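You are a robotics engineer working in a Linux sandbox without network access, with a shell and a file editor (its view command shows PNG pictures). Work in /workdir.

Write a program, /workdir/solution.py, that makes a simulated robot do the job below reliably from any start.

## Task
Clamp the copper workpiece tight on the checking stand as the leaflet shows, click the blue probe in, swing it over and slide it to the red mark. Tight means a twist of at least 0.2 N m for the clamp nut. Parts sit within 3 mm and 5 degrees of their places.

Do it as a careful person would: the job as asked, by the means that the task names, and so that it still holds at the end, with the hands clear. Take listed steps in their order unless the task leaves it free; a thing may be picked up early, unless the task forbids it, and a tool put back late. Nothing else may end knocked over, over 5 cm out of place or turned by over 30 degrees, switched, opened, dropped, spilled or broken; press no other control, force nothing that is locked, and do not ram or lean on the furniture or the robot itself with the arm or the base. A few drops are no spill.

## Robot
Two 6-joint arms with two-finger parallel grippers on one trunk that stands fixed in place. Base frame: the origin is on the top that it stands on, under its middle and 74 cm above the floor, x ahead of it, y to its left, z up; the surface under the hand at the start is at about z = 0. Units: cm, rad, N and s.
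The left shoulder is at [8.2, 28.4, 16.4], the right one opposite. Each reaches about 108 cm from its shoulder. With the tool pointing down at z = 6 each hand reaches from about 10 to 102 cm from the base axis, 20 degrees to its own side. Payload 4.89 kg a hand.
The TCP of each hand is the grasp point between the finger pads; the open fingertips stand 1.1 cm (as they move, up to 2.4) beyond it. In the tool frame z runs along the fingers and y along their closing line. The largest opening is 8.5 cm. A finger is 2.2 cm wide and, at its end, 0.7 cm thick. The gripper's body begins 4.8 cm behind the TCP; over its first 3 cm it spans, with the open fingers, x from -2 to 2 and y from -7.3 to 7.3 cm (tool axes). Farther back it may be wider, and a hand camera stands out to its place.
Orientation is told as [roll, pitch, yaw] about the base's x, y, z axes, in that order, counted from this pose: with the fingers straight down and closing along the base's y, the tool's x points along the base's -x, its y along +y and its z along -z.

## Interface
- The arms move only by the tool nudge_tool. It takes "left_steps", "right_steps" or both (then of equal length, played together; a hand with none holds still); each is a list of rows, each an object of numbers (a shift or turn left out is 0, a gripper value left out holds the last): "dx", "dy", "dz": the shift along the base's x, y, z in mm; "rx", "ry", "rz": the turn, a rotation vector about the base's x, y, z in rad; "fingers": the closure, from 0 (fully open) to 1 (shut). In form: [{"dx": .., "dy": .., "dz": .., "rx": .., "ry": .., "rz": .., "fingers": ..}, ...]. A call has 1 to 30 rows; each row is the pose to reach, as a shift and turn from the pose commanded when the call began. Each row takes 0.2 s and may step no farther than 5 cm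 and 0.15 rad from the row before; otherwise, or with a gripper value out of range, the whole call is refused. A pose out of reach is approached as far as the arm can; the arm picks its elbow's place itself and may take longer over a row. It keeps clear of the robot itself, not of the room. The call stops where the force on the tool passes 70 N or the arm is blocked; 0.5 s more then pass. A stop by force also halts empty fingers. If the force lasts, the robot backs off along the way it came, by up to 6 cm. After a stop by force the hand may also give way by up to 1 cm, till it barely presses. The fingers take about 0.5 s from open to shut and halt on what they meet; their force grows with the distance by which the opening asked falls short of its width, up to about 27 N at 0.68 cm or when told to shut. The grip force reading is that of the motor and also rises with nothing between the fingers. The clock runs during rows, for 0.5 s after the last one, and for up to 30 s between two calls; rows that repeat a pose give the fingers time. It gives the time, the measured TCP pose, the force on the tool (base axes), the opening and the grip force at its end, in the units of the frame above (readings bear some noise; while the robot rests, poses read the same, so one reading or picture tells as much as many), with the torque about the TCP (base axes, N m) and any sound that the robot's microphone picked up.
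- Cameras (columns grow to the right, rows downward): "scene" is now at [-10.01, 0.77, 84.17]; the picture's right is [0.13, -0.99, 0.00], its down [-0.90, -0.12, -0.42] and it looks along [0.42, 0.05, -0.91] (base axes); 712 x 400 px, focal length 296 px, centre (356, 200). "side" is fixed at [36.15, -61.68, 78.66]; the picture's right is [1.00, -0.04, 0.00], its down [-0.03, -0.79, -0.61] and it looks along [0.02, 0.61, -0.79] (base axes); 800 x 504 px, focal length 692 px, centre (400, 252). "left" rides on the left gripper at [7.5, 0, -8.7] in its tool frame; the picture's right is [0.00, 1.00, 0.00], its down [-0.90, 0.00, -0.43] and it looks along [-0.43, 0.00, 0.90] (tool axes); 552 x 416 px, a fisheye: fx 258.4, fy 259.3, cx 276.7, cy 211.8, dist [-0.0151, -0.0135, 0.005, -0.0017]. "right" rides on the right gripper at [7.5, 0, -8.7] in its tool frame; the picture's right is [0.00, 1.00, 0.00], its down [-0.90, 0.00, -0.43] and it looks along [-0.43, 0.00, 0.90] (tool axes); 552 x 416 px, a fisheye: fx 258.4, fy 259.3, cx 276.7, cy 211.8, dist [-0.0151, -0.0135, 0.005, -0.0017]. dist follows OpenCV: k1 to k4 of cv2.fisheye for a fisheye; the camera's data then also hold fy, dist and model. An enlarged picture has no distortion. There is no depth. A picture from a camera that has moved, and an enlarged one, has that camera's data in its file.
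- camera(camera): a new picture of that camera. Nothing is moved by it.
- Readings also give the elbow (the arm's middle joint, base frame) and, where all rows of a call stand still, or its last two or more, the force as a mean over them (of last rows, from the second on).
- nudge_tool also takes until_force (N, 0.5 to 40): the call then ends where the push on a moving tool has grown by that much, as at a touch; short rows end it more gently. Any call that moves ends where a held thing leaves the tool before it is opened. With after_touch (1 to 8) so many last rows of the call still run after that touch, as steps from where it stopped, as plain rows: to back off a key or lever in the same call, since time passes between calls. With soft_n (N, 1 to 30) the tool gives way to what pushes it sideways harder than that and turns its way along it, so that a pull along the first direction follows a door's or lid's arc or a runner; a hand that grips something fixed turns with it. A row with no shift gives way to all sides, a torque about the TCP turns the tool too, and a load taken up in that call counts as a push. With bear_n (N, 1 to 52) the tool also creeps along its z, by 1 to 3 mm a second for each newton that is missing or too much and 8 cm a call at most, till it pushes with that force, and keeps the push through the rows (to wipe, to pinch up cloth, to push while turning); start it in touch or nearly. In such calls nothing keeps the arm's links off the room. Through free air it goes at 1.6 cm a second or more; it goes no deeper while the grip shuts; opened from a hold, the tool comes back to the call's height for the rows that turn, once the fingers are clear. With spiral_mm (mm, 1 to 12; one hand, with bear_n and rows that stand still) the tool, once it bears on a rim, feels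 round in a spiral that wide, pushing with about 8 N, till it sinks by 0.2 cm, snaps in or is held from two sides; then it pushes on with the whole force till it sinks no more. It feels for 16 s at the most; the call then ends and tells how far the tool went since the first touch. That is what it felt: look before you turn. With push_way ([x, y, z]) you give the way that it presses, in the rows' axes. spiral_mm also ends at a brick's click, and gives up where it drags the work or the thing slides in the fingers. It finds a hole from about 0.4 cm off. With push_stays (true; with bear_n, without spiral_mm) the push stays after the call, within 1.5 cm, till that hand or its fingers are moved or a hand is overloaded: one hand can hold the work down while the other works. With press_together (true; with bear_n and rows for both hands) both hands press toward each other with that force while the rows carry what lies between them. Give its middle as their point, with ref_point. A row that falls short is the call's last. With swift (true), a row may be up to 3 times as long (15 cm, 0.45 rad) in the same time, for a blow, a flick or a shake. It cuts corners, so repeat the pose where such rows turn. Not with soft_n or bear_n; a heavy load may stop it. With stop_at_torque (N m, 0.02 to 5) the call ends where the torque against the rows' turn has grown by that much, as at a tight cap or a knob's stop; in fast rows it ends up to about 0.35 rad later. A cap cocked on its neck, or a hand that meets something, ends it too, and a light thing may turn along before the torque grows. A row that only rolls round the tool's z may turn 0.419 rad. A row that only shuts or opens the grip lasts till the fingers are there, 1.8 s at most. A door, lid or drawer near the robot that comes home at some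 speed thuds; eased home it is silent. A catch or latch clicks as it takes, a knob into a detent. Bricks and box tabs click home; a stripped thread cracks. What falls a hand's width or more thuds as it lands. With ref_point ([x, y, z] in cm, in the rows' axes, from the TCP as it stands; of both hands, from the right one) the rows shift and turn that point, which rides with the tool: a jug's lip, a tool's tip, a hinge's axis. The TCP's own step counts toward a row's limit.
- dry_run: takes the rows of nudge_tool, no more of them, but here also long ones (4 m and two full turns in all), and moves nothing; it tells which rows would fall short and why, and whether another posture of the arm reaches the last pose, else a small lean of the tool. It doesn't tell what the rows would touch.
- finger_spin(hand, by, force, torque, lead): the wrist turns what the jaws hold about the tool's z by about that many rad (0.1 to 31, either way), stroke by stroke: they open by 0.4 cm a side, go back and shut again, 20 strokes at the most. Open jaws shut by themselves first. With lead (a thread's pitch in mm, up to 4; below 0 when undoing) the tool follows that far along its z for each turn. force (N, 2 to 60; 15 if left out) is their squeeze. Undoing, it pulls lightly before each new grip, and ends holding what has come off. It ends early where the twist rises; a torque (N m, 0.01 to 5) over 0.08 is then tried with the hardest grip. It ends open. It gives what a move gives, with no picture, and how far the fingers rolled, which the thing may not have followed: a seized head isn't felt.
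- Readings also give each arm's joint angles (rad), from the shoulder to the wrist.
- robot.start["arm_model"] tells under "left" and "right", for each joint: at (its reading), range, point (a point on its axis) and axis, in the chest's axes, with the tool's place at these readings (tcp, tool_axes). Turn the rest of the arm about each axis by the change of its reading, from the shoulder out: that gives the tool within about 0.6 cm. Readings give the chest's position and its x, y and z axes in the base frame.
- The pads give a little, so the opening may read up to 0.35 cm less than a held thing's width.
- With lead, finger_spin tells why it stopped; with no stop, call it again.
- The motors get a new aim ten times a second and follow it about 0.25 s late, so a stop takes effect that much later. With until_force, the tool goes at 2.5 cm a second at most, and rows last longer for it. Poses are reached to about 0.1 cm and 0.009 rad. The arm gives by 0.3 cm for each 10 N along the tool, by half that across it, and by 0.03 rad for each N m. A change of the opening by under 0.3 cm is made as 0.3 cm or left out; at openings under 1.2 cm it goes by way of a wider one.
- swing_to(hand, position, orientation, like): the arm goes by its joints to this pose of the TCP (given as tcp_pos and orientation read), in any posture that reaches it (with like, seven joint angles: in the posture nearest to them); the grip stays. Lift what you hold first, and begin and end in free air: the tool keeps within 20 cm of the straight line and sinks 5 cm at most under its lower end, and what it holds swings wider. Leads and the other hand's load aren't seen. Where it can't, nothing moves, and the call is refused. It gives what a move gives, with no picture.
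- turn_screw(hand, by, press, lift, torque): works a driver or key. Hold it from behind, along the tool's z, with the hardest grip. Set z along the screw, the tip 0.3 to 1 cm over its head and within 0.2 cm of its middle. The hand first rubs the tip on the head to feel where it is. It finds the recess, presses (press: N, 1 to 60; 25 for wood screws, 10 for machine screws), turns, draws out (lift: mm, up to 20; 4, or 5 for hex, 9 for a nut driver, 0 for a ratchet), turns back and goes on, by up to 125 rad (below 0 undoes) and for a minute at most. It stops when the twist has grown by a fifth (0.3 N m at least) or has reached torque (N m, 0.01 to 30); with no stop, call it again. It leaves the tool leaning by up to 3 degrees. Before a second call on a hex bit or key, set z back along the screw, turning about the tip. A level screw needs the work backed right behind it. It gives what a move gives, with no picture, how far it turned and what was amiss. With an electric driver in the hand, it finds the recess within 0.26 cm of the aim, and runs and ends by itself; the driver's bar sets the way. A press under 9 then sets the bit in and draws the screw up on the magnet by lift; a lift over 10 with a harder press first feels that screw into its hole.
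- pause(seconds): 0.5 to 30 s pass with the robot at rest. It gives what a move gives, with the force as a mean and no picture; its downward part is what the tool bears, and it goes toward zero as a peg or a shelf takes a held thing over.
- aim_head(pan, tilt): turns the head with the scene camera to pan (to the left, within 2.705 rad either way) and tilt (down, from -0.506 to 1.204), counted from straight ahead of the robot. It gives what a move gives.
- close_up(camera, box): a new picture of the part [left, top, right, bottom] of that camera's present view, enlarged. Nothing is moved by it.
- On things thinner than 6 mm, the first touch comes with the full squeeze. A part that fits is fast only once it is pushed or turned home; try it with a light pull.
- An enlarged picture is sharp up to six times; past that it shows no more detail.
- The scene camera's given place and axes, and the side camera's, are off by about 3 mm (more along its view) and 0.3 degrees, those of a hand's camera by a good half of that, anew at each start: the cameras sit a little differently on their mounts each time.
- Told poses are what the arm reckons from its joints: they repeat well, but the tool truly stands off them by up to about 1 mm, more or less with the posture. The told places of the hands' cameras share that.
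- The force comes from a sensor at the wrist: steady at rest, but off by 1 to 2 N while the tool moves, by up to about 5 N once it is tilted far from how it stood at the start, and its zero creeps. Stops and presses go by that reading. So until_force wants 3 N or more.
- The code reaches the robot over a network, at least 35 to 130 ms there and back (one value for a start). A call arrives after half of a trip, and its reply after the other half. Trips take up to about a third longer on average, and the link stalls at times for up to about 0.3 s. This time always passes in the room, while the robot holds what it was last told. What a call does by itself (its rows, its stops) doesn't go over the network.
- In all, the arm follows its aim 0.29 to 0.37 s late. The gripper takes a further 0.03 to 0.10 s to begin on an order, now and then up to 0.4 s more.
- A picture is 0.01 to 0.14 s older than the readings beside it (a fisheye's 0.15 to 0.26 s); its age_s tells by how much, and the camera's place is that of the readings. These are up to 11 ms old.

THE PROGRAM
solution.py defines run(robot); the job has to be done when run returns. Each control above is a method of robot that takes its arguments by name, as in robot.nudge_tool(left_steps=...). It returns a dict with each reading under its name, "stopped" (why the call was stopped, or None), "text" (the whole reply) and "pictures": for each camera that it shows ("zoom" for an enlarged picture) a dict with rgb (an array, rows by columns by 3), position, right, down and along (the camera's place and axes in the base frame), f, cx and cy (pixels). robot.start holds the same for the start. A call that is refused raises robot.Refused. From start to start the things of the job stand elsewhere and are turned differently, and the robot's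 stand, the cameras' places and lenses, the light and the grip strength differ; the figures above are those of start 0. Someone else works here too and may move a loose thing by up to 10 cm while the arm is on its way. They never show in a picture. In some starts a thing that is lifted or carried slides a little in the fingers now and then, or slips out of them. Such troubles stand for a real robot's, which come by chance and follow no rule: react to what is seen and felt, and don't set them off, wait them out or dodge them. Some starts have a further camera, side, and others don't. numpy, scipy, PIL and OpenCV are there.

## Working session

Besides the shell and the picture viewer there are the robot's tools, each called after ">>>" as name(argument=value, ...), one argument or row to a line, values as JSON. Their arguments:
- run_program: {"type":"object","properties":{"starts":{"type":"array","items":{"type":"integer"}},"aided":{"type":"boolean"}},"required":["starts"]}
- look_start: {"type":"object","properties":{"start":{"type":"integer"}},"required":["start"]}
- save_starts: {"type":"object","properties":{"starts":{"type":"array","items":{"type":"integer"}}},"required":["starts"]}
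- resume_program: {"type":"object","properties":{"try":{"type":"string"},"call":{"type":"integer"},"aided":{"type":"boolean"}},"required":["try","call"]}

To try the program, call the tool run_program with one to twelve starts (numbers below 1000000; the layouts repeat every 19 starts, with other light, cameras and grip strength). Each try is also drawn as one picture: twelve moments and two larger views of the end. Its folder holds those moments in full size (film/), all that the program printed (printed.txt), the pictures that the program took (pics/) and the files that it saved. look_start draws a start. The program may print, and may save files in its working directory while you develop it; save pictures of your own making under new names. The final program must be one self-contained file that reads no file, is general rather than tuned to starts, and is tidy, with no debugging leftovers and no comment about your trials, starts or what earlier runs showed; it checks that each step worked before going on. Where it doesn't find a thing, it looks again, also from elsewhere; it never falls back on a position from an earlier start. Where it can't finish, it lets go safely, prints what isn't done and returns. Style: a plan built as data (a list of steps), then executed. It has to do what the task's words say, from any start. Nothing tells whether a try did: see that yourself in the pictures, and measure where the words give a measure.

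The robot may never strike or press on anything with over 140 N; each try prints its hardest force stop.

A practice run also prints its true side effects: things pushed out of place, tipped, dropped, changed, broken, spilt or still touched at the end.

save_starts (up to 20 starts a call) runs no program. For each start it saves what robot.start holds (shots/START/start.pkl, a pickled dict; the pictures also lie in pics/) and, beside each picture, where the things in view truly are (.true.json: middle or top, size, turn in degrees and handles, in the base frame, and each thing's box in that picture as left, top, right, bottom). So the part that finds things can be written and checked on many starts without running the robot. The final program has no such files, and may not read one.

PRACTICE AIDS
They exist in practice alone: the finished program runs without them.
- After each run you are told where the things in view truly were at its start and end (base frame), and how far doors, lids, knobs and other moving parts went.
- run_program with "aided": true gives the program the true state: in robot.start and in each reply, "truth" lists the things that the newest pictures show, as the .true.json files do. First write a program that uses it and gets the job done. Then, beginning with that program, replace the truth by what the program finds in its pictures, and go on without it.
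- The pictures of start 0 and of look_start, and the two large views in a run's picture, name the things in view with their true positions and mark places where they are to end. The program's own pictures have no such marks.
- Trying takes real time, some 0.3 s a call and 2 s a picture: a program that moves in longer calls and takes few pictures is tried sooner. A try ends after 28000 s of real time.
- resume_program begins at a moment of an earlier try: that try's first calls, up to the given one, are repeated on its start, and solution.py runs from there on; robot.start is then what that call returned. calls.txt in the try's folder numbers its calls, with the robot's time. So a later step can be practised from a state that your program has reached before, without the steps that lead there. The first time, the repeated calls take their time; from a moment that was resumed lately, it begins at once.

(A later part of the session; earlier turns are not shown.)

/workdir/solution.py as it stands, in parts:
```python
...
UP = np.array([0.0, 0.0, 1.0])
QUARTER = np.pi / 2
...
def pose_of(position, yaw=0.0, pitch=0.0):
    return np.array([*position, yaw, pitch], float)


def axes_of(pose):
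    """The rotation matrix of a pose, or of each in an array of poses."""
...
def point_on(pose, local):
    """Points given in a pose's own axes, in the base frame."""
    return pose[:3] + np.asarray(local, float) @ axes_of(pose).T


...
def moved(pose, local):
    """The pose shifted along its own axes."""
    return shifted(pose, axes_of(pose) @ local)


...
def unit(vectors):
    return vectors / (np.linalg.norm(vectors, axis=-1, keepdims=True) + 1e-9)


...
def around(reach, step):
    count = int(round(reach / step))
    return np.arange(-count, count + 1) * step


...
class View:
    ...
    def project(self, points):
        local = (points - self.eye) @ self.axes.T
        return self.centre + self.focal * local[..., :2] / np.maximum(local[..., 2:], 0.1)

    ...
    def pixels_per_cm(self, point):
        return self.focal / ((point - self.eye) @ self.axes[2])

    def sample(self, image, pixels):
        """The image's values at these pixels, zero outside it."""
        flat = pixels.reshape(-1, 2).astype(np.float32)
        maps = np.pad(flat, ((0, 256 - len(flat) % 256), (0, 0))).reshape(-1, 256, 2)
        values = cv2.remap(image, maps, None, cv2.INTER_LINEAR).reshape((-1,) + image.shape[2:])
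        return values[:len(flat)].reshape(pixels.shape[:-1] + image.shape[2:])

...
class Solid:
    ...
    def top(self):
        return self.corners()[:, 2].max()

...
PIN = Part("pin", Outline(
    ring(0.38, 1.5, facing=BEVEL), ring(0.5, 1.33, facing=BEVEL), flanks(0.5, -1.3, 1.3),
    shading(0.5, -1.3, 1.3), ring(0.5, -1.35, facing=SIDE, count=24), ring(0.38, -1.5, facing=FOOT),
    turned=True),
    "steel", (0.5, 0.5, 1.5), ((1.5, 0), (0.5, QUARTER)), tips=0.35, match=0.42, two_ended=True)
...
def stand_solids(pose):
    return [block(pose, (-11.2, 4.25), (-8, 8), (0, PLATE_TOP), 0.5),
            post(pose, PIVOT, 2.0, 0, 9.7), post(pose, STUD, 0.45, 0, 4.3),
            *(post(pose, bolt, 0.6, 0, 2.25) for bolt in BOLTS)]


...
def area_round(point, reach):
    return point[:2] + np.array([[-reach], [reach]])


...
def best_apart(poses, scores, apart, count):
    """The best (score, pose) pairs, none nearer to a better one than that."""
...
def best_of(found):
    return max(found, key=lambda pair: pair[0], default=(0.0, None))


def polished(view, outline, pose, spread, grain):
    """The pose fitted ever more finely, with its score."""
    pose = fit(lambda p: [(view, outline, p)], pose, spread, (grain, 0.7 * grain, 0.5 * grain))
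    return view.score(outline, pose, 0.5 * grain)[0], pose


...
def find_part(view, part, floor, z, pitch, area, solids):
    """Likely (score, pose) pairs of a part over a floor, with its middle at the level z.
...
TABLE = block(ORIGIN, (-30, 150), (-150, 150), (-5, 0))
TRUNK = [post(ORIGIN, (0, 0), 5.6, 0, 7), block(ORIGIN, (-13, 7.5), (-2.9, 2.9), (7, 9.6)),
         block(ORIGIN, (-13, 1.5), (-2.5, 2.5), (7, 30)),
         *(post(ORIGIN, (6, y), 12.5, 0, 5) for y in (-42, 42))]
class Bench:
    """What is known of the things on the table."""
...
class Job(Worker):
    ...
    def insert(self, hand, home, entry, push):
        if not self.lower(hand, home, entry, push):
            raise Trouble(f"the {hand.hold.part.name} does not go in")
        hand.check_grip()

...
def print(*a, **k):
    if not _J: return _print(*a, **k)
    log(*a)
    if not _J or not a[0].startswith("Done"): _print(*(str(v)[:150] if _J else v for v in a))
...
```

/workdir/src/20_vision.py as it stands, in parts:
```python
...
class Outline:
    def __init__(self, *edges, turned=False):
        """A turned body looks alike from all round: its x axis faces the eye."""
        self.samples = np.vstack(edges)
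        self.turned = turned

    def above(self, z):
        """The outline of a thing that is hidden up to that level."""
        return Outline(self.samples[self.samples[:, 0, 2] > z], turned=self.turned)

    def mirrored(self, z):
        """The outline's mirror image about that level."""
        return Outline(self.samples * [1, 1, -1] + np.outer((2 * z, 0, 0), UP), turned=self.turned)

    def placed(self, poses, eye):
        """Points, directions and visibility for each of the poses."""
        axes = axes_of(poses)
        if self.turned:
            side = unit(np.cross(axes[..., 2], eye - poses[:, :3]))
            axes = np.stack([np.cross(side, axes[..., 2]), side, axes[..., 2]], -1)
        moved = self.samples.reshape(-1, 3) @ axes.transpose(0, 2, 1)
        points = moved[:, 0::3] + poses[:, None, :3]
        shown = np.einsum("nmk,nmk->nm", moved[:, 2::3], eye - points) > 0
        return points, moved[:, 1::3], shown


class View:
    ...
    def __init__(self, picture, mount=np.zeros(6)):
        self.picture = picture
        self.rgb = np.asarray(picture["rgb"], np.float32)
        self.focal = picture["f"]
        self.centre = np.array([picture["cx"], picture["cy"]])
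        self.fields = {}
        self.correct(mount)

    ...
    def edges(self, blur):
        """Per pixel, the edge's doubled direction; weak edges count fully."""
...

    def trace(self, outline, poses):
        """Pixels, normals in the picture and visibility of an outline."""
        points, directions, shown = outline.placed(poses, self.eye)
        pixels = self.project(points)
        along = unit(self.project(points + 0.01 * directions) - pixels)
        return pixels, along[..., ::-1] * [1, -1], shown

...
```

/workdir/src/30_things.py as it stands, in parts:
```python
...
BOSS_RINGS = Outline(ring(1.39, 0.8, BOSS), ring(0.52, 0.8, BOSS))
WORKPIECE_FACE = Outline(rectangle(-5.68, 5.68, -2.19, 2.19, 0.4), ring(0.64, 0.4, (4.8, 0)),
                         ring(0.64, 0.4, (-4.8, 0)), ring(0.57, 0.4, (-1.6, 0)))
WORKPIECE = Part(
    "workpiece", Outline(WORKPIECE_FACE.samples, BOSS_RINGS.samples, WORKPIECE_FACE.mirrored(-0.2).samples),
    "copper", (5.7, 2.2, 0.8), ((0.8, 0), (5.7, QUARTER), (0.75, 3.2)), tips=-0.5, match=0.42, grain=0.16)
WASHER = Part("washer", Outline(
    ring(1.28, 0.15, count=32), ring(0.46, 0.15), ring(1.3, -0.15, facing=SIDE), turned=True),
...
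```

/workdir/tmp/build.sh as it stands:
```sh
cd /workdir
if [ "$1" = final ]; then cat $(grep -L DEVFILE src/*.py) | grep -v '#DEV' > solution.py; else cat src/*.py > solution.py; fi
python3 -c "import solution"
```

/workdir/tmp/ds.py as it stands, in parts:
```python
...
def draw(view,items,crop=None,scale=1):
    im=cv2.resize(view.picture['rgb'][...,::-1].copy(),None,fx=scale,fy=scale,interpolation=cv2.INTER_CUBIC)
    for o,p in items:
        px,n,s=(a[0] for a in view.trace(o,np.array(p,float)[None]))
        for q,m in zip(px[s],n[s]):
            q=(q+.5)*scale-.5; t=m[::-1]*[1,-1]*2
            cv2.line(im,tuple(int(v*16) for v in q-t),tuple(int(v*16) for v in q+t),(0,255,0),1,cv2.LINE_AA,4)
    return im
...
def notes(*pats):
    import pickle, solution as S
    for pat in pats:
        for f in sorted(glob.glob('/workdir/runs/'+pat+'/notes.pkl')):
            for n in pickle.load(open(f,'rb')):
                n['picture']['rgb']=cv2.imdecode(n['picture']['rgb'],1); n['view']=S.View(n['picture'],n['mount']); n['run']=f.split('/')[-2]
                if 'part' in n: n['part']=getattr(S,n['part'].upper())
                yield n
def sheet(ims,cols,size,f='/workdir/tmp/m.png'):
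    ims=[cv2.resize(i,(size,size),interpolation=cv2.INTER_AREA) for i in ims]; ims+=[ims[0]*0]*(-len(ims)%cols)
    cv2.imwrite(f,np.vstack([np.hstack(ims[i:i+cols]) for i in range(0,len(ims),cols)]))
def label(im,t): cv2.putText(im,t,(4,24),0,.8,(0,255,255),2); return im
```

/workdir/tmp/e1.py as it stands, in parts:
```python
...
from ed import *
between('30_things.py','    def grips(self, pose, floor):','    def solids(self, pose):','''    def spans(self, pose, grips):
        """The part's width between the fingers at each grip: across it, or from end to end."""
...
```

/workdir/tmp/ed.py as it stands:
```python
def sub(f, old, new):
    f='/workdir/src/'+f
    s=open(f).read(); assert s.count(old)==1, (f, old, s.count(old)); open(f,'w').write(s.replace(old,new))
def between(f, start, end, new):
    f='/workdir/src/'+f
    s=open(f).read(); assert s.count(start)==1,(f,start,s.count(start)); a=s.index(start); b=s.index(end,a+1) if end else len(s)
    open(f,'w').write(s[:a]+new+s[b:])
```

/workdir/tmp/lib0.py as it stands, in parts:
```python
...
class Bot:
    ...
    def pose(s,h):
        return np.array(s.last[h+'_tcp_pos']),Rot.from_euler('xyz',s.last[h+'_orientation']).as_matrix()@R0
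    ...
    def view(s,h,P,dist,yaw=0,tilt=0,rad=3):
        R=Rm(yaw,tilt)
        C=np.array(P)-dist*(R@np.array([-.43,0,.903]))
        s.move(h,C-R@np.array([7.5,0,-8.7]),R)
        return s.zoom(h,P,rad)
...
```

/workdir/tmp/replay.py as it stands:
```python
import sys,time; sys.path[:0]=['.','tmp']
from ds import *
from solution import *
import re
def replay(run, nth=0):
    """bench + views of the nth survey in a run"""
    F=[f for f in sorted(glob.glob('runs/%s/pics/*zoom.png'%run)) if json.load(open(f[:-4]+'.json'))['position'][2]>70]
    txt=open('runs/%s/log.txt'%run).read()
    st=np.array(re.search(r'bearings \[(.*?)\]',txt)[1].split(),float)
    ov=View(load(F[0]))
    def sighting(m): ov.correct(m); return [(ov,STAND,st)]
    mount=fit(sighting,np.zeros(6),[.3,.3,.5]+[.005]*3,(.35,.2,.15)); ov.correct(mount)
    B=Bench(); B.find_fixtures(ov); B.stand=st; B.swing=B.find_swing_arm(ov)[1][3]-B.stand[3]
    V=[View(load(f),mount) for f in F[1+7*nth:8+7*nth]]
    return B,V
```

```bash
cd /workdir; cut -c1-250 runs/042_start59/log.txt | head -90
```

```text
[26 36] gauge right [41.22 -5.03  0.    0.    0.  ] [-0.02 -0.08  0.02] [-2.1  -3.97 -0.02] [0.78 0.73 0.76 0.8 ]
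[45 66] gauge left [41.24 -5.05  0.    0.    0.  ] [ 0.14 -0.08  0.04] [2.94 3.12 1.7 ] [0.85 0.83 0.79 0.74]
[45 66] bearings [41.24 -5.05  0.    0.    0.  ] [ 48.38 -12.14   0.     0.03   0.  ] 79.93
[45 66] Done: find the checking stand.
[60 79] survey workpiece [(0.75, [18.5, 14.2, 0.8, -0.4, 0.0]), (0.3, [21.4, 12.9, 0.8, 2.7, 0.0])] probe [(0.83, [27.0, -23.1, 6.6, 0.0, 0.0])] nut [(0.89, [48.1, 20.3, 0.8, 0.0, 0.0])] washer [(0.91, [44.5, 10.4, 2.1, 0.0, 0.0])] pin [(0.66, [20.2,
[67 105] approach right [20.21 -3.35  4.28  0.    0.  ] room 2.15 cost 0.08 try 0
[69 106] examine pin 0.52 [20.2  -3.16  1.5   0.    0.  ] [-0.01  0.19  0.    0.    0.  ] [([20.2, -3.2, 1.5], 68.0, 0), ([29.3, -16.7, 1.5], 95.0, 0)]
[77 122] gripped [20.18 -3.2   4.24  0.   -0.  ] [-0.02 -0.04 -0.04  0.   -0.  ] 1.0 [0.4 0.  0.3] [0.1, 32.3]
[80 125] hold pin [ 0.01  0.   -2.74  0.    0.  ] sunk 0.8 [ 0.   -0.09  0.03  0.    0.  ] askew 0.78 [ 0.03 -0.09 -0.01  0.    0.01] False
[83 130] =========== DROP pin [ 32.96 -10.35   8.2    0.    -0.  ] 9 10
[87 135] Setback while trying to put in the first pin: dropped for a test.
[95 143] seated pin 0.08 [ 0.01 -0.04  0.22  0.    0.  ]
[99 147] seated pin 0.02 [ 0.01 -0.03 -0.16  0.    0.  ]
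[103 153] seated pin 0.02 [ 0.   -0.01  0.24  0.    0.  ]
[112 168] seated pin 0.36 [-0.06 -0.09 -0.84  0.    0.  ]
[116 173] seated pin 0.02 [ 0.07 -0.06  0.08  0.    0.  ]
[120 179] seated pin 0.33 [-0.1   0.01 -0.83  0.    0.  ]
[135 191] survey workpiece [(0.75, [18.5, 14.2, 0.8, -0.4, 0.0]), (0.3, [21.3, 12.9, 0.8, 2.7, 0.0])] probe [(0.83, [27.0, -23.1, 6.6, 0.0, 0.0])] nut [(0.89, [48.1, 20.3, 0.8, 0.0, 0.0])] washer [(0.9, [44.5, 10.4, 2.1, 0.0, 0.0])] pin [(0.6, [29.4,
[141 230] approach right [ 38.2  -10.36  22.     0.     0.  ] room 12.07 cost 0.02 try 0
[143 231] look round [ 32.95 -10.36   0.  ] [(0.69, [29.3, -16.8, 1.5, 0.0, 0.0]), (0.59, [33.5, -9.4, 2.5, 0.7, 1.6]), (0.39, [43.5, 1.1, 3.5, 0.0, 0.0]), (0.37, [37.0, 1.0, 3.5, 0.0, 0.0]), (0.37, [27.2, 6.7, 0.5, -0.1, 1.6])]
[147 242] approach right [ 29.32 -16.8    4.28   0.4    0.  ] room 1.25 cost 0.19 try 0
[149 243] examine pin 1.01 [ 29.35 -16.8    1.5    0.     0.  ] [0.02 0.   0.   0.   0.  ] [([33.6, -9.3, 2.5], -50.0, 90), ([29.3, -16.7, 1.5], 95.0, 0)]
[156 257] gripped [ 29.36 -16.8    4.31   0.39   0.  ] [ 0.01  0.    0.03 -0.01  0.  ] 1.0 [-0.3  0.2  0.1] [0.1, 32.4]
[159 260] hold pin [-0.    0.   -2.81  0.   -0.  ] sunk 0.75 [ 0.04 -0.08  0.    0.   -0.  ] askew 0.73 [ 0.09 -0.08 -0.06  0.    0.  ] False
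[162 266] =========== DROP pin [ 32.97 -10.32   8.28   0.81  -0.  ] 10 10
[166 270] Setback while trying to put in the first pin: dropped for a test.
[174 280] seated pin 0.39 [-0.08 -0.07 -0.86  0.    0.  ]
[178 284] seated pin 0.0 [-0.03  0.   -0.15  0.    0.  ]
[182 290] seated pin 0.06 [ 0.   -0.    0.19  0.    0.  ]
[191 305] seated pin 0.41 [-0.07 -0.08 -0.83  0.    0.  ]
[195 310] seated pin 0.03 [ 0.05 -0.03  0.25  0.    0.  ]
[199 316] seated pin 0.02 [0.02 0.   0.15 0.   0.  ]
[214 327] survey workpiece [(0.76, [18.5, 14.2, 0.8, -0.4, 0.0]), (0.3, [21.4, 12.9, 0.8, 2.7, 0.0])] probe [(0.83, [27.0, -23.1, 6.6, 0.0, 0.0])] nut [(0.88, [48.1, 20.3, 0.8, 0.0, 0.0])] washer [(0.91, [44.5, 10.4, 2.1, 0.0, 0.0])] pin [(0.38, [27.
[220 366] approach right [ 38.22 -10.33  22.     0.     0.  ] room 12.08 cost 0.02 try 0
[222 367] look round [ 32.97 -10.33   0.  ] [(0.56, [33.5, -9.4, 2.5, 0.7, 1.6]), (0.44, [37.0, 1.1, 3.5, 0.0, 0.0]), (0.38, [27.0, 6.7, 0.5, -0.1, 1.6]), (0.37, [43.5, 1.1, 3.5, 0.0, 0.0]), (0.34, [23.2, 9.2, 0.5, 0.4, 1.6])]
[226 378] approach right [ 32.49 -10.2    4.75   0.67  -0.55] room 0.53 cost 1.05 try 0
[228 380] examine pin 0.79 [33.64 -9.35  2.5   0.67  1.57] [0.13 0.05 0.   0.01 0.  ] [([33.6, -9.3, 2.5], -51.0, 90), ([36.4, -14.7, 0.5], -87.0, 90)]
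[236 396] gripped [ 32.65 -10.12   4.71   0.68  -0.55] [ 0.03  0.04 -0.04  0.01 -0.  ] 1.0 [0.6 0.5 0.1] [0.1, 31.6]
[239 398] hold pin [-0.09 -0.   -2.54  0.   -1.02] sunk 0.75 [-0.01 -0.09  0.12  0.    0.  ] askew 0.72 [-0.03 -0.09  0.15  0.    0.  ] False
[243 408] approach right [21.51 -8.53  2.99  0.77  1.02] room 1.17 cost 0.13 try 0
[245 409] hold pin [-0.1  -0.   -2.42  0.   -1.02] sunk 0.23 [ 1.04 -0.04 -0.63  0.   -0.  ] askew 0.73 [-0.03 -0.09 -0.26  0.    0.  ] True
[251 419] touch [ 0.05 -0.02 -0.02 -0.    0.  ] [-0.5  0.3  1.2] True
[252 422] press [ 0.04 -0.02  0.   -0.   -0.01] [-0.1 -0.2  0.6] False
[252 422] set down [ 20.05 -10.01   1.49   0.77  -0.01] [-0.1  0.1  0.4]
[257 428] approach right [ 20.05 -10.01   4.28   0.8    0.  ] room 2.15 cost 0.01 try 0
[259 429] examine pin 0.66 [20.21 -9.93  1.5   0.    0.  ] [ 0.16  0.08  0.   -0.77  0.  ] [([20.2, -9.9, 1.5], -98.0, 179), ([36.4, -14.7, 0.5], -87.0, 90)]
[267 444] gripped [20.21 -9.92  4.31  0.79 -0.  ] [ 0.    0.01  0.03 -0.01 -0.  ] 1.0 [0.  0.1 0.1] [0.1, 31.9]
[270 447] hold pin [-0.01 -0.   -2.81  0.    0.  ] sunk 0.77 [-0.03 -0.07  0.04  0.    0.  ] askew 0.76 [-0.03 -0.07  0.04  0.    0.01] False
[273 452] approach right [ 33.   -10.32   4.87   0.8   -0.  ] room 0.72 cost 0.62 try 0
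[275 454] hold pin [-0.04 -0.   -2.77  0.    0.  ] sunk 0.64 [ 0.01 -0.09 -0.02  0.    0.  ] askew 0.27 [ 1.1  -0.02 -0.05  0.   -0.51] True
[281 465] touch [-0.05  0.05  0.01 -0.   -0.  ] [ 0.1 -0.3  1.3] True
[282 468] press [ 0.    0.05 -0.01 -0.   -0.  ] [-2.   0.6 12.1] False
[288 473] seated pin 0.85 [ 0.04 -0.01 -0.1   0.    0.  ]
[288 473] Done: put in the first pin.
[296 488] approach left [37.04  1.07  6.28  0.    0.  ] room 1.9 cost 0.04 try 0
[298 489] examine pin 0.4 [36.62  2.11  3.5   0.    0.  ] [-0.42  1.04  0.    0.    0.  ] [([33.0, -10.3, 2.1], -97.0, 180), ([36.4, -14.7, 0.5], -87.0, 90)]
[298 489] no approach left [27.02  6.73  2.53 -6.4   0.  ] tries 0 room 0.3
[299 494] no approach left [27.02  6.73  2.53 -6.4   0.  ] tries 0 room 0.27
[302 500] no approach right [27.02  6.73  2.53 -6.4   0.  ] tries 0 room 0.3
[303 501] no approach right [27.02  6.73  2.53 -6.4   0.  ] tries 0 room 0.27
[308 509] approach left [26.92  5.83  2.44 -1.69  0.  ] room 0.49 cost 13.47 try 0
[310 510] examine pin 0.24 [29.39  8.7   2.1   1.37  1.57] [2.37 1.97 1.6  1.48 0.  ] [([33.0, -10.3, 2.1], -97.0, 180), ([36.4, -14.7, 0.5], -87.0, 90)]
[314 519] approach left [43.51  1.1   6.28 -0.6   0.  ] room 1.9 cost 0.1 try 0
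[316 520] examine pin 0.23 [43.43  3.76  2.5  -0.01  1.57] [-0.08  2.65 -1.   -0.01  1.57] [([33.0, -10.3, 2.1], -97.0, 180), ([36.4, -14.7, 0.5], -87.0, 90)]
[316 520] no approach left [23.23  9.22  2.53 -5.88  0.  ] tries 0 room 0.3
[317 526] no approach left [23.23  9.22  2.53 -5.88  0.  ] tries 0 room 0.27
[321 533] no approach right [23.23  9.22  2.53 -5.88  0.  ] tries 0 room 0.3
[322 534] no approach right [23.23  9.22  2.53 -5.88  0.  ] tries 0 room 0.27
[323 536] no approach left [23.23  9.22  2.53 -5.88  0.  ] tries 0 room -0.05
[328 543] approach left [22.88 10.05  2.44 -1.17  0.  ] room 0.27 cost 15.8 try 0
[330 544] examine pin 0.2 [24.14 11.    0.5   1.15  1.57] [0.9  1.78 0.   0.74 0.  ] [([33.0, -10.3, 2.1], -97.0, 180), ([36.4, -14.7, 0.5], -87.0, 90)]
[337 560] approach right [46.49 -5.05 22.    0.    0.  ] room 9.92 cost 0.03 try 0
[339 562] look round [41.24 -5.05  0.  ] [(0.36, [44.8, 2.1, 3.5, 0.0, 0.0])]
[346 580] approach left [44.77  2.14  6.28  0.    0.  ] room 2.08 cost 0.03 try 0
[348 581] examine pin 0.44 [43.83  2.25  3.5   0.    0.  ] [-0.94  0.1   0.    0.    0.  ] [([33.0, -10.3, 2.1], -97.0, 180), ([36.4, -14.7, 0.5], -87.0, 90)]
[355 589] examine pin 0.5 [43.71  2.24  3.5   0.    0.  ] [-0.13 -0.    0.    0.    0.  ] [([33.0, -10.3, 2.1], -97.0, 180), ([36.4, -14.7, 0.5], -87.0, 90)]
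[363 606] gripped [43.72  2.19  6.22  0.   -0.  ] [ 0.01 -0.05 -0.06  0.   -0.  ] 0.0 [-0.4  0.   0.8] [24.0, 0.0]
[365 608] Setback while trying to put in the second pin: the fingers did not get round the pin.
[382 622] survey workpiece [(0.75, [18.5, 14.2, 0.8, -0.4, 0.0]), (0.31, [21.3, 12.9, 0.8, 2.7, 0.0])] probe [(0.83, [27.0, -23.1, 6.6, 0.0, 0.0])] nut [(0.89, [48.1, 20.3, 0.8, 0.0, 0.0])] washer [(0.9, [44.5, 10.4, 2.1, 0.0, 0.0])] pin [(0.33, [45.
[388 661] approach left [48.96  2.24 22.    0.    0.  ] room 7.55 cost 0.03 try 0
[390 662] look round [43.71  2.24  0.  ] [(0.33, [45.4, -21.3, 0.5, -1.7, 1.6]), (0.32, [49.9, 18.8, 0.5, 1.1, 1.6]), (0.31, [36.3, -14.4, 1.5, 0.0, 0.0]), (0.31, [43.8, -20.0, 1.5, 0.0, 0.0]), (0.3, [41.3, -15.3, 0.5, -0.2, 1.6])]
[393 674] no approach right [ 45.36 -21.34   2.53  -8.03   0.  ] tries 0 room 0.3
[394 676] no approach right [ 45.36 -21.34   2.53  -8.03   0.  ] tries 0 room 0.27
[395 677] no approach left [ 45.36 -21.34   2.53  -8.03   0.  ] tries 0 room 0.3
[396 678] no approach left [ 45.36 -21.34   2.53  -8.03   0.  ] tries 0 room 0.27
[400 684] approach right [ 45.95 -21.45   2.44  -0.18   0.  ] room 0.37 cost 17.76 try 0
[402 686] examine pin 0.0 None None [([33.0, -10.3, 2.1], -97.0, 180), ([36.4, -14.7, 0.5], -87.0, 90)]
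[405 692] no approach left [49.86 18.75  2.53 -5.16  0.  ] tries 0 room 0.3
[406 693] no approach left [49.86 18.75  2.53 -5.16  0.  ] tries 0 room 0.27
[407 694] no approach right [49.86 18.75  2.53 -5.16  0.  ] tries 0 room 0.3
```

```bash
cd /workdir; cat > tmp/t1.py <<'E'
import sys,time; sys.path[:0]=['.','tmp']
from ds import *
from solution import *
ims=[]
for n in notes('042_start59'):
    if n['kind']=='round' and n['call'] in (222,339):
        v=n['view']; p=pose_of((36.4,-14.7,.5),.05,QUARTER)
        s,q=polished(v,PIN.outline,p,[.15,.15,0,.1,0],.08); print(n['call'],s,q,v.pixels_per_cm(p[:3]))
        ims.append(v.picture['rgb'][...,::-1].copy())
        c=v.project(p[:3]).astype(int); ims.append(cv2.resize(v.picture['rgb'][max(c[1]-80,0):c[1]+80,max(c[0]-80,0):c[0]+80,::-1],(640,640),interpolation=cv2.INTER_CUBIC))
sheet(ims,2,600)
E
OMP_NUM_THREADS=1 python3 tmp/t1.py
```

```text
222 0.3515586456637031 [ 36.43 -14.76   0.5    0.03   1.57] 14.91665121102366
339 0.38768172426114406 [ 36.46 -14.76   0.5    0.02   1.57] 16.944142653465665
```

View /workdir/tmp/m.png

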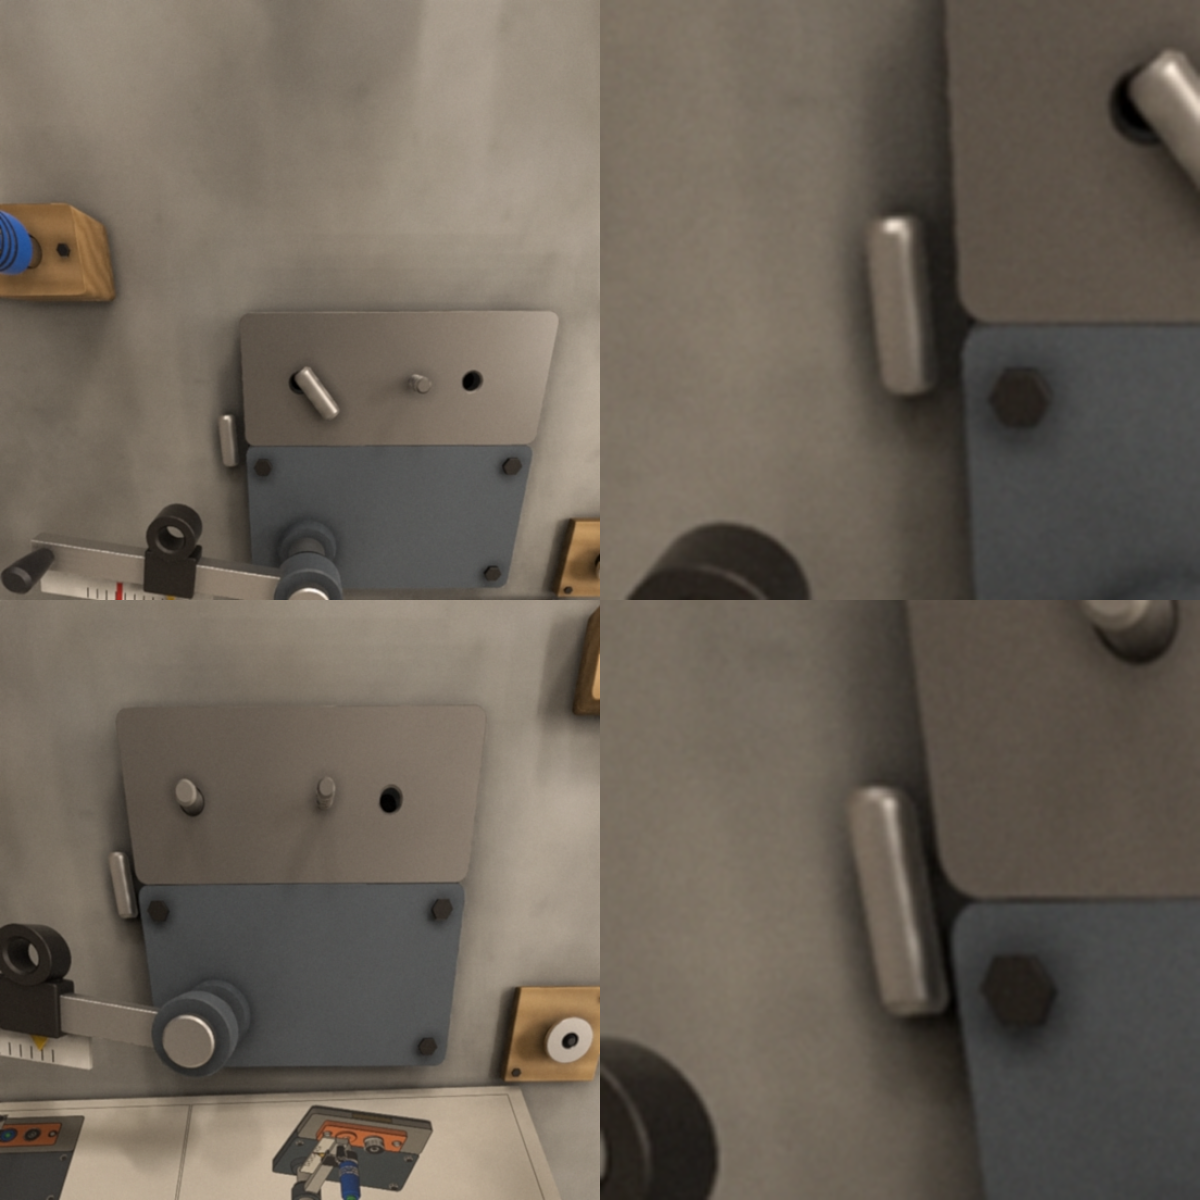

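```bash
cd /workdir; cat > tmp/t2.py <<'E'
import sys,time; sys.path[:0]=['.','tmp']
from replay import *
import solution as S
def ridge(view,pose):
    side=unit(np.cross(axes_of(pose)[:,2],view.eye-pose[:3]))
    pts=point_on(pose,np.outer(around(1.1,.275),UP))[:,None]+around(.7,.1)[:,None]*side
    L=view.sample(view.rgb,view.project(pts)).mean(2)
    prof=np.percentile(L,25,axis=0)
    return prof[3:-3].max()/max(prof[:4].min(),prof[-4:].min(),1)
def near(p,T): return min([np.linalg.norm(p[:3]-t['centre']) for t in T if 'pin' in t['name'] and 60<t['tilt']<120]+[9])
rows=[]
for n in notes(*sys.argv[1:]):
    if n['kind']=='round' and n['part'] is PIN:
        v=n['view']; B=Bench(); B.stand=n['stand']
        sol=TRUNK+stand_solids(B.stand)
        found=[]
        for fl in (TABLE,sol[len(TRUNK)]):
            found+=find_part(v,PIN,fl,fl.top()+.5,QUARTER,area_round(n['spot'],13),[s for s in sol if s.top()>fl.top()+.1])
        T=[t for t in n['truth'] if 'pin' in t['name']]
        print(n['run'],n['call'],[(t['centre'],t['tilt']) for t in T])
        print('    ',[('%.2f'%s,'%.2f'%ridge(v,p),'*' if near(p,T)<.6 else '') for s,p in best_apart(np.array([p for _,p in found]),np.array([s for s,_ in found]),1.5,6)] if found else [],flush=True)
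E
OMP_NUM_THREADS=1 timeout 550 python3 tmp/t2.py '04[12]_start59' '042_start57' '04[12]_start6*' | cut -c1-200 | tr -d "'" | head -70
```

```text
041_start59 144 [([34.0, -9.7, 2.5], 90), ([29.3, -16.7, 1.5], 0)]
     [(0.61, 3.44, *), (0.29, 1.00, ), (0.28, 1.04, ), (0.27, 1.00, ), (0.27, 1.00, )]
041_start59 224 [([33.9, -9.8, 2.5], 89), ([30.6, -12.1, 2.5], 90)]
     [(0.52, 3.45, *), (0.50, 2.49, *), (0.27, 1.00, ), (0.25, 1.00, ), (0.25, 1.00, ), (0.24, 1.00, )]
042_start59 143 [([33.6, -9.3, 2.5], 90), ([29.3, -16.7, 1.5], 0)]
     [(0.59, 3.15, *), (0.33, 1.00, ), (0.28, 1.03, ), (0.26, 1.00, ), (0.26, 1.11, ), (0.25, 1.00, )]
042_start59 222 [([33.6, -9.3, 2.5], 90), ([36.4, -14.7, 0.5], 90)]
     [(0.56, 3.09, *), (0.29, 1.00, ), (0.29, 1.04, ), (0.29, 1.00, ), (0.22, 1.22, )]
042_start59 339 [([33.0, -10.3, 2.1], 180), ([36.4, -14.7, 0.5], 90)]
     [(0.36, 1.00, ), (0.33, 1.00, ), (0.32, 1.00, ), (0.31, 1.00, ), (0.31, 1.00, ), (0.25, 1.06, )]
042_start59 390 [([33.0, -10.3, 2.1], 180), ([36.4, -14.7, 0.5], 90)]
     [(0.31, 1.01, ), (0.31, 1.87, ), (0.29, 1.00, ), (0.28, 1.23, ), (0.27, 1.08, ), (0.20, 1.38, )]
042_start59 449 [([33.0, -10.3, 2.1], 180), ([36.4, -14.7, 0.5], 90)]
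     [(0.34, 1.12, ), (0.34, 1.00, ), (0.34, 1.00, ), (0.32, 1.00, ), (0.31, 1.00, ), (0.23, 1.00, )]
042_start59 467 [([33.0, -10.3, 2.1], 180), ([36.4, -14.7, 0.5], 90)]
     [(0.35, 1.13, ), (0.33, 1.00, ), (0.32, 1.00, ), (0.31, 1.00, ), (0.28, 1.00, ), (0.26, 1.09, )]
042_start59 473 [([33.0, -10.3, 2.1], 180), ([36.4, -14.7, 0.5], 90)]
     [(0.39, 1.00, ), (0.27, 1.00, ), (0.24, 1.00, ), (0.23, 1.00, ), (0.21, 1.00, )]
042_start59 479 [([33.0, -10.3, 2.1], 180), ([36.4, -14.7, 0.5], 90)]
     [(0.38, 1.00, ), (0.36, 1.00, ), (0.35, 1.18, ), (0.33, 1.00, ), (0.33, 1.00, ), (0.30, 1.00, )]
042_start59 487 [([33.0, -10.3, 2.1], 180), ([36.4, -14.7, 0.5], 90)]
     [(0.36, 1.00, ), (0.30, 1.00, ), (0.30, 1.02, ), (0.28, 1.00, ), (0.27, 1.00, ), (0.26, 1.05, )]
042_start59 493 [([33.0, -10.3, 2.1], 180), ([36.4, -14.7, 0.5], 90)]
     [(0.36, 1.00, ), (0.32, 1.00, ), (0.28, 1.00, ), (0.28, 1.00, ), (0.25, 1.04, ), (0.24, 1.29, )]
042_start59 501 [([33.0, -10.3, 2.1], 180), ([36.4, -14.7, 0.5], 90)]
     [(0.33, 1.00, ), (0.31, 1.27, ), (0.24, 1.28, ), (0.24, 1.01, ), (0.22, 1.00, ), (0.21, 1.00, )]
042_start59 517 [([33.0, -10.3, 2.1], 180), ([36.4, -14.7, 0.5], 90)]
     [(0.35, 1.12, ), (0.33, 1.00, ), (0.33, 1.00, ), (0.32, 1.00, ), (0.29, 1.00, ), (0.24, 1.05, )]
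042_start59 523 [([33.0, -10.3, 2.1], 180), ([36.4, -14.7, 0.5], 90)]
     [(0.40, 1.00, ), (0.30, 1.51, *), (0.30, 1.00, ), (0.28, 1.00, ), (0.25, 1.28, ), (0.24, 1.00, )]
042_start59 529 [([33.0, -10.3, 2.1], 180), ([36.4, -14.7, 0.5], 90)]
     [(0.41, 1.00, ), (0.36, 1.01, ), (0.33, 1.17, ), (0.32, 1.00, ), (0.22, 1.00, ), (0.21, 1.00, )]
042_start59 537 [([33.0, -10.3, 2.1], 180), ([36.4, -14.7, 0.5], 90)]
     [(0.31, 1.00, ), (0.31, 1.00, ), (0.30, 1.00, ), (0.29, 1.01, ), (0.26, 1.00, ), (0.25, 1.00, )]
042_start59 543 [([33.0, -10.3, 2.1], 180), ([36.4, -14.7, 0.5], 90)]
     [(0.38, 1.00, ), (0.26, 1.00, ), (0.26, 1.20, ), (0.26, 1.00, ), (0.23, 1.02, ), (0.23, 1.05, )]
042_start59 551 [([33.0, -10.3, 2.1], 180), ([36.4, -14.7, 0.5], 90)]
     [(0.34, 1.00, ), (0.30, 1.28, ), (0.29, 2.22, *), (0.28, 1.00, ), (0.27, 1.24, ), (0.26, 1.00, )]
042_start59 559 [([33.0, -10.3, 2.1], 180), ([36.4, -14.7, 0.5], 90)]
     [(0.35, 1.00, ), (0.31, 1.00, ), (0.27, 1.01, ), (0.26, 1.01, ), (0.26, 1.30, ), (0.19, 1.61, )]
042_start59 567 [([33.0, -10.3, 2.1], 180), ([36.4, -14.7, 0.5], 90)]
     [(0.33, 1.00, ), (0.31, 1.00, ), (0.28, 1.00, ), (0.26, 1.00, ), (0.25, 1.00, )]
042_start59 575 [([33.0, -10.3, 2.1], 180), ([36.4, -14.7, 0.5], 90)]
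     [(0.29, 1.00, ), (0.26, 1.00, ), (0.26, 1.00, ), (0.24, 1.00, ), (0.22, 1.00, )]
042_start59 584 [([33.0, -10.3, 2.1], 180), ([36.4, -14.7, 0.5], 90)]
     [(0.32, 1.00, ), (0.27, 1.00, ), (0.25, 1.00, ), (0.22, 1.00, )]
042_start59 593 [([33.0, -10.3, 2.1], 180), ([36.4, -14.7, 0.5], 90)]
     [(0.30, 1.00, ), (0.28, 1.00, ), (0.27, 1.00, ), (0.24, 1.00, )]
042_start59 601 [([33.0, -10.3, 2.1], 180), ([36.4, -14.7, 0.5], 90)]
     [(0.35, 1.00, ), (0.27, 1.00, ), (0.20, 1.00, )]
042_start59 609 [([33.0, -10.3, 2.1], 180), ([36.4, -14.7, 0.5], 90)]
     [(0.31, 1.00, ), (0.26, 1.00, ), (0.25, 1.00, ), (0.23, 1.00, )]
042_start59 616 [([33.0, -10.3, 2.1], 180), ([36.4, -14.7, 0.5], 90)]
     [(0.32, 1.00, ), (0.26, 1.00, ), (0.25, 1.00, )]
042_start59 624 [([33.0, -10.3, 2.1], 180), ([36.4, -14.7, 0.5], 90)]
     [(0.37, 1.29, ), (0.37, 1.22, ), (0.30, 1.00, ), (0.29, 1.01, )]
042_start59 630 [([33.0, -10.3, 2.1], 180), ([36.4, -14.7, 0.5], 90)]
     [(0.22, 1.00, ), (0.21, 1.00, ), (0.21, 1.00, ), (0.20, 1.00, ), (0.19, 1.00, )]
042_start59 638 [([33.0, -10.3, 2.1], 180), ([36.4, -14.7, 0.5], 90)]
     [(0.29, 1.00, ), (0.28, 1.00, ), (0.27, 1.26, ), (0.23, 1.00, ), (0.22, 1.01, ), (0.21, 1.00, )]
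042_start59 644 [([33.0, -10.3, 2.1], 180), ([36.4, -14.7, 0.5], 90)]
     [(0.28, 1.00, ), (0.25, 1.02, ), (0.21, 1.02, ), (0.21, 1.04, ), (0.19, 1.04, )]
042_start59 650 [([33.0, -10.3, 2.1], 180), ([36.4, -14.7, 0.5], 90)]
     [(0.35, 1.00, ), (0.27, 1.00, ), (0.21, 1.00, ), (0.21, 1.00, ), (0.20, 1.05, )]
042_start57 113 [([27.9, -0.6, 0.5], 90), ([15.8, -13.4, 1.5], 0)]
     [(0.57, 2.08, *), (0.37, 1.00, ), (0.32, 1.00, ), (0.28, 1.00, ), (0.27, 1.00, ), (0.27, 1.13, )]
042_start57 166 [([27.9, -0.6, 0.5], 90), ([28.6, -10.2, 0.5], 90)]
     [(0.41, 2.32, *), (0.35, 1.00, ), (0.31, 1.78, *), (0.25, 1.21, ), (0.24, 1.03, ), (0.22, 1.01, )]
042_start57 373 [([33.0, -10.3, 2.1], 0), ([28.6, -10.2, 0.5], 90)]
     [(0.37, 1.20, *), (0.34, 1.16, ), (0.31, 1.00, ), (0.31, 1.00, ), (0.29, 1.00, ), (0.28, 1.01, )]
```

```bash
cd /workdir; cp -r src tmp/src_bak_042; cat > tmp/e.py <<'E'
import sys; sys.path.insert(0,'tmp')
from ed import *
sub('20_vision.py','''    def __init__(self, *edges, turned=False):
        """A turned body looks alike from all round: its x axis faces the eye."""
        self.samples = np.vstack(edges)
        self.turned = turned
''','''    def __init__(self, *edges, turned=False, glance=0.0):
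        """A turned body looks alike from all round: its x axis faces the eye.

        A face that is seen at a flatter angle than glance shows no edges.
        """
        self.samples = np.vstack(edges)
        self.turned, self.glance = turned, glance
''')
sub('20_vision.py','''self.samples[:, 0, 2] > z], turned=self.turned)''','''self.samples[:, 0, 2] > z], turned=self.turned, glance=self.glance)''')
sub('20_vision.py','''        shown = np.einsum("nmk,nmk->nm", moved[:, 2::3], eye - points) > 0
        return points, moved[:, 1::3], shown
''','''        facing = np.einsum("nmk,nmk->nm", moved[:, 2::3], eye - points)
        return points, moved[:, 1::3], facing > self.glance * np.linalg.norm(eye - poses[:, None, :3], axis=2)
''')
sub('20_vision.py','''    def trace(self, outline, poses):''','''    def gleam(self, points):
        """How much brighter than its surroundings a narrow streak is near each of these points."""
        scale = self.pixels_per_cm(points.mean(0))
        wide, near = (cv2.getStructuringElement(cv2.MORPH_ELLIPSE, (int(size * scale) | 1,) * 2)
                      for size in (1.3, 0.5))
        light = cv2.blur(self.rgb.mean(2), (3, 3)) + 5
        streaks = cv2.dilate(light / cv2.morphologyEx(light, cv2.MORPH_OPEN, wide) - 1, near)
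        return np.minimum(self.sample(streaks, self.project(points)), 0.8)

    def trace(self, outline, poses):''')
sub('30_things.py','''    "workpiece", Outline(WORKPIECE_FACE.samples, BOSS_RINGS.samples, WORKPIECE_FACE.mirrored(-0.2).samples),
''','''    "workpiece",
    Outline(WORKPIECE_FACE.samples, BOSS_RINGS.samples, WORKPIECE_FACE.mirrored(-0.2).samples, glance=0.2),
''')
E
python3 tmp/e.py; sh tmp/build.sh
cat > tmp/t3.py <<'E'
import sys,time; sys.path[:0]=['.','tmp']
from ds import *
from solution import *
ims=[]
for n in notes('042_start62'):
    if n['kind'] in('examine','round') and n['part'] is WORKPIECE and n['call']>500:
        t=[t for t in n['truth'] if t['name'].endswith('workpiece')][0]
        if n['kind']=='round' and np.linalg.norm(n['spot'][:2]-t['centre'][:2])>17: continue
        res=[best_of(find_part(n['view'],WORKPIECE,TABLE,z,p,area_round(np.array(t['centre']),3),TRUNK)) for z,p in WORKPIECE.rests]
        s,p=best_of(res)
        print(n['kind'],n['call'],np.array([r[0] for r in res]),None if p is None else (p-[30.1,13.95,5.7,1.6,1.57]),'eye',n['view'].eye-t['centre'],flush=True)
        if len(ims)<12: ims.append(label(draw(n['view'],[(WORKPIECE.outline,p)] if p is not None else []),str(n['call'])))
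sheet(ims,4,330)
E
OMP_NUM_THREADS=1 timeout 550 python3 tmp/t3.py
```

```text
examine 507 [0.25 0.49 0.1 ] [-0.08 -0.42  0.    3.06  0.  ] eye [-0.17 14.8  13.01]
examine 512 [0.2  0.04 0.09] [ 2.93 -0.28 -4.9  -1.22 -1.57] eye [-16.34   2.9   12.93]
examine 518 [0.16 0.59 0.11] [-0.02  0.08  0.   -0.04  0.  ] eye [ -2.84 -11.46  16.1 ]
examine 524 [0.18 0.   0.13] [ 2.5   0.52 -4.9  -1.46 -1.57] eye [-16.41   0.55  12.92]
round 546 [0.23 0.   0.1 ] [ 0.66 -0.13 -4.9   1.5  -1.57] eye [-4.29 -0.09 25.33]
round 554 [0.2  0.   0.09] [ 1.05 -0.   -4.9   1.48 -1.57] eye [-4.28 -0.11 25.23]
round 566 [ 0.14 -0.05  0.1 ] [ 1.12 -0.58 -4.9  -1.43 -1.57] eye [ -4.36 -16.08  25.24]
round 572 [0.19 0.23 0.08] [-0.08 -0.09  0.   -0.06  0.  ] eye [-4.36 15.9  25.31]
round 578 [0. 0. 0.] None eye [11.7  -0.08 25.21]
round 677 [0.15 0.03 0.06] [ 1.24 -0.1  -4.9  -1.56 -1.57] eye [  3.6  -13.84  25.34]
examine 689 [0.19 0.4  0.1 ] [-0.14 -0.39  0.    3.11  0.  ] eye [-14.08   8.41  12.93]
examine 695 [0.22 0.5  0.12] [-0.03 -0.45  0.    3.12  0.  ] eye [ 5.77 10.46 16.09]
examine 701 [0.18 0.43 0.13] [-0.12 -0.38  0.   -3.17  0.  ] eye [-13.58   9.07  12.95]
examine 707 [0.2  0.47 0.11] [-0.1  -0.66  0.    3.1   0.  ] eye [ 4.68 11.14 16.04]
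examine 713 [0.19 0.39 0.08] [-0.13 -0.39  0.    3.11  0.  ] eye [-13.98   8.52  12.88]
examine 719 [0.19 0.41 0.07] [ 0.13  0.11  0.   -0.02  0.  ] eye [-7.8  -5.51 17.77]
examine 724 [0.17 0.42 0.1 ] [-0.07 -0.    0.   -0.04  0.  ] eye [-12.5   10.36  12.92]
examine 730 [0.16 0.46 0.1 ] [-0.03 -0.45  0.    3.11  0.  ] eye [ 7.72  9.48 16.05]
examine 736 [0.23 0.47 0.18] [-0.07  0.1   0.   -0.03  0.  ] eye [ 5.14 -7.23 15.99]
examine 742 [0.22 0.59 0.12] [-0.12 -0.02  0.    0.    0.  ] eye [-11.66 -11.32  12.91]
examine 750 [0.18 0.39 0.12] [-0.15  0.03  0.   -0.04  0.  ] eye [-13.96   8.68  12.93]
examine 755 [0.2  0.4  0.12] [ 0.04  0.08  0.   -0.02  0.  ] eye [-6.56 -6.48 17.79]
examine 761 [0.18 0.38 0.15] [-0.14  0.04  0.   -0.03  0.  ] eye [-14.44   7.79  12.96]
examine 767 [0.19 0.5  0.22] [-0.04 -0.47  0.    3.12  0.  ] eye [ 4.75 10.89 16.09]
examine 772 [0.25 0.11 0.19] [-3.33  0.79 -4.9  -1.8  -1.57] eye [ 3.93 -3.51 17.74]
round 794 [0. 0. 0.] None eye [-4.93  0.65 25.3 ]
round 802 [0. 0. 0.] None eye [-4.93  0.63 25.21]
round 808 [0. 0. 0.] None eye [10.99  0.76 25.25]
round 814 [0.21 0.03 0.12] [ 2.08 -0.73 -4.9  -1.54 -1.57] eye [-5.03 16.76 25.26]
```

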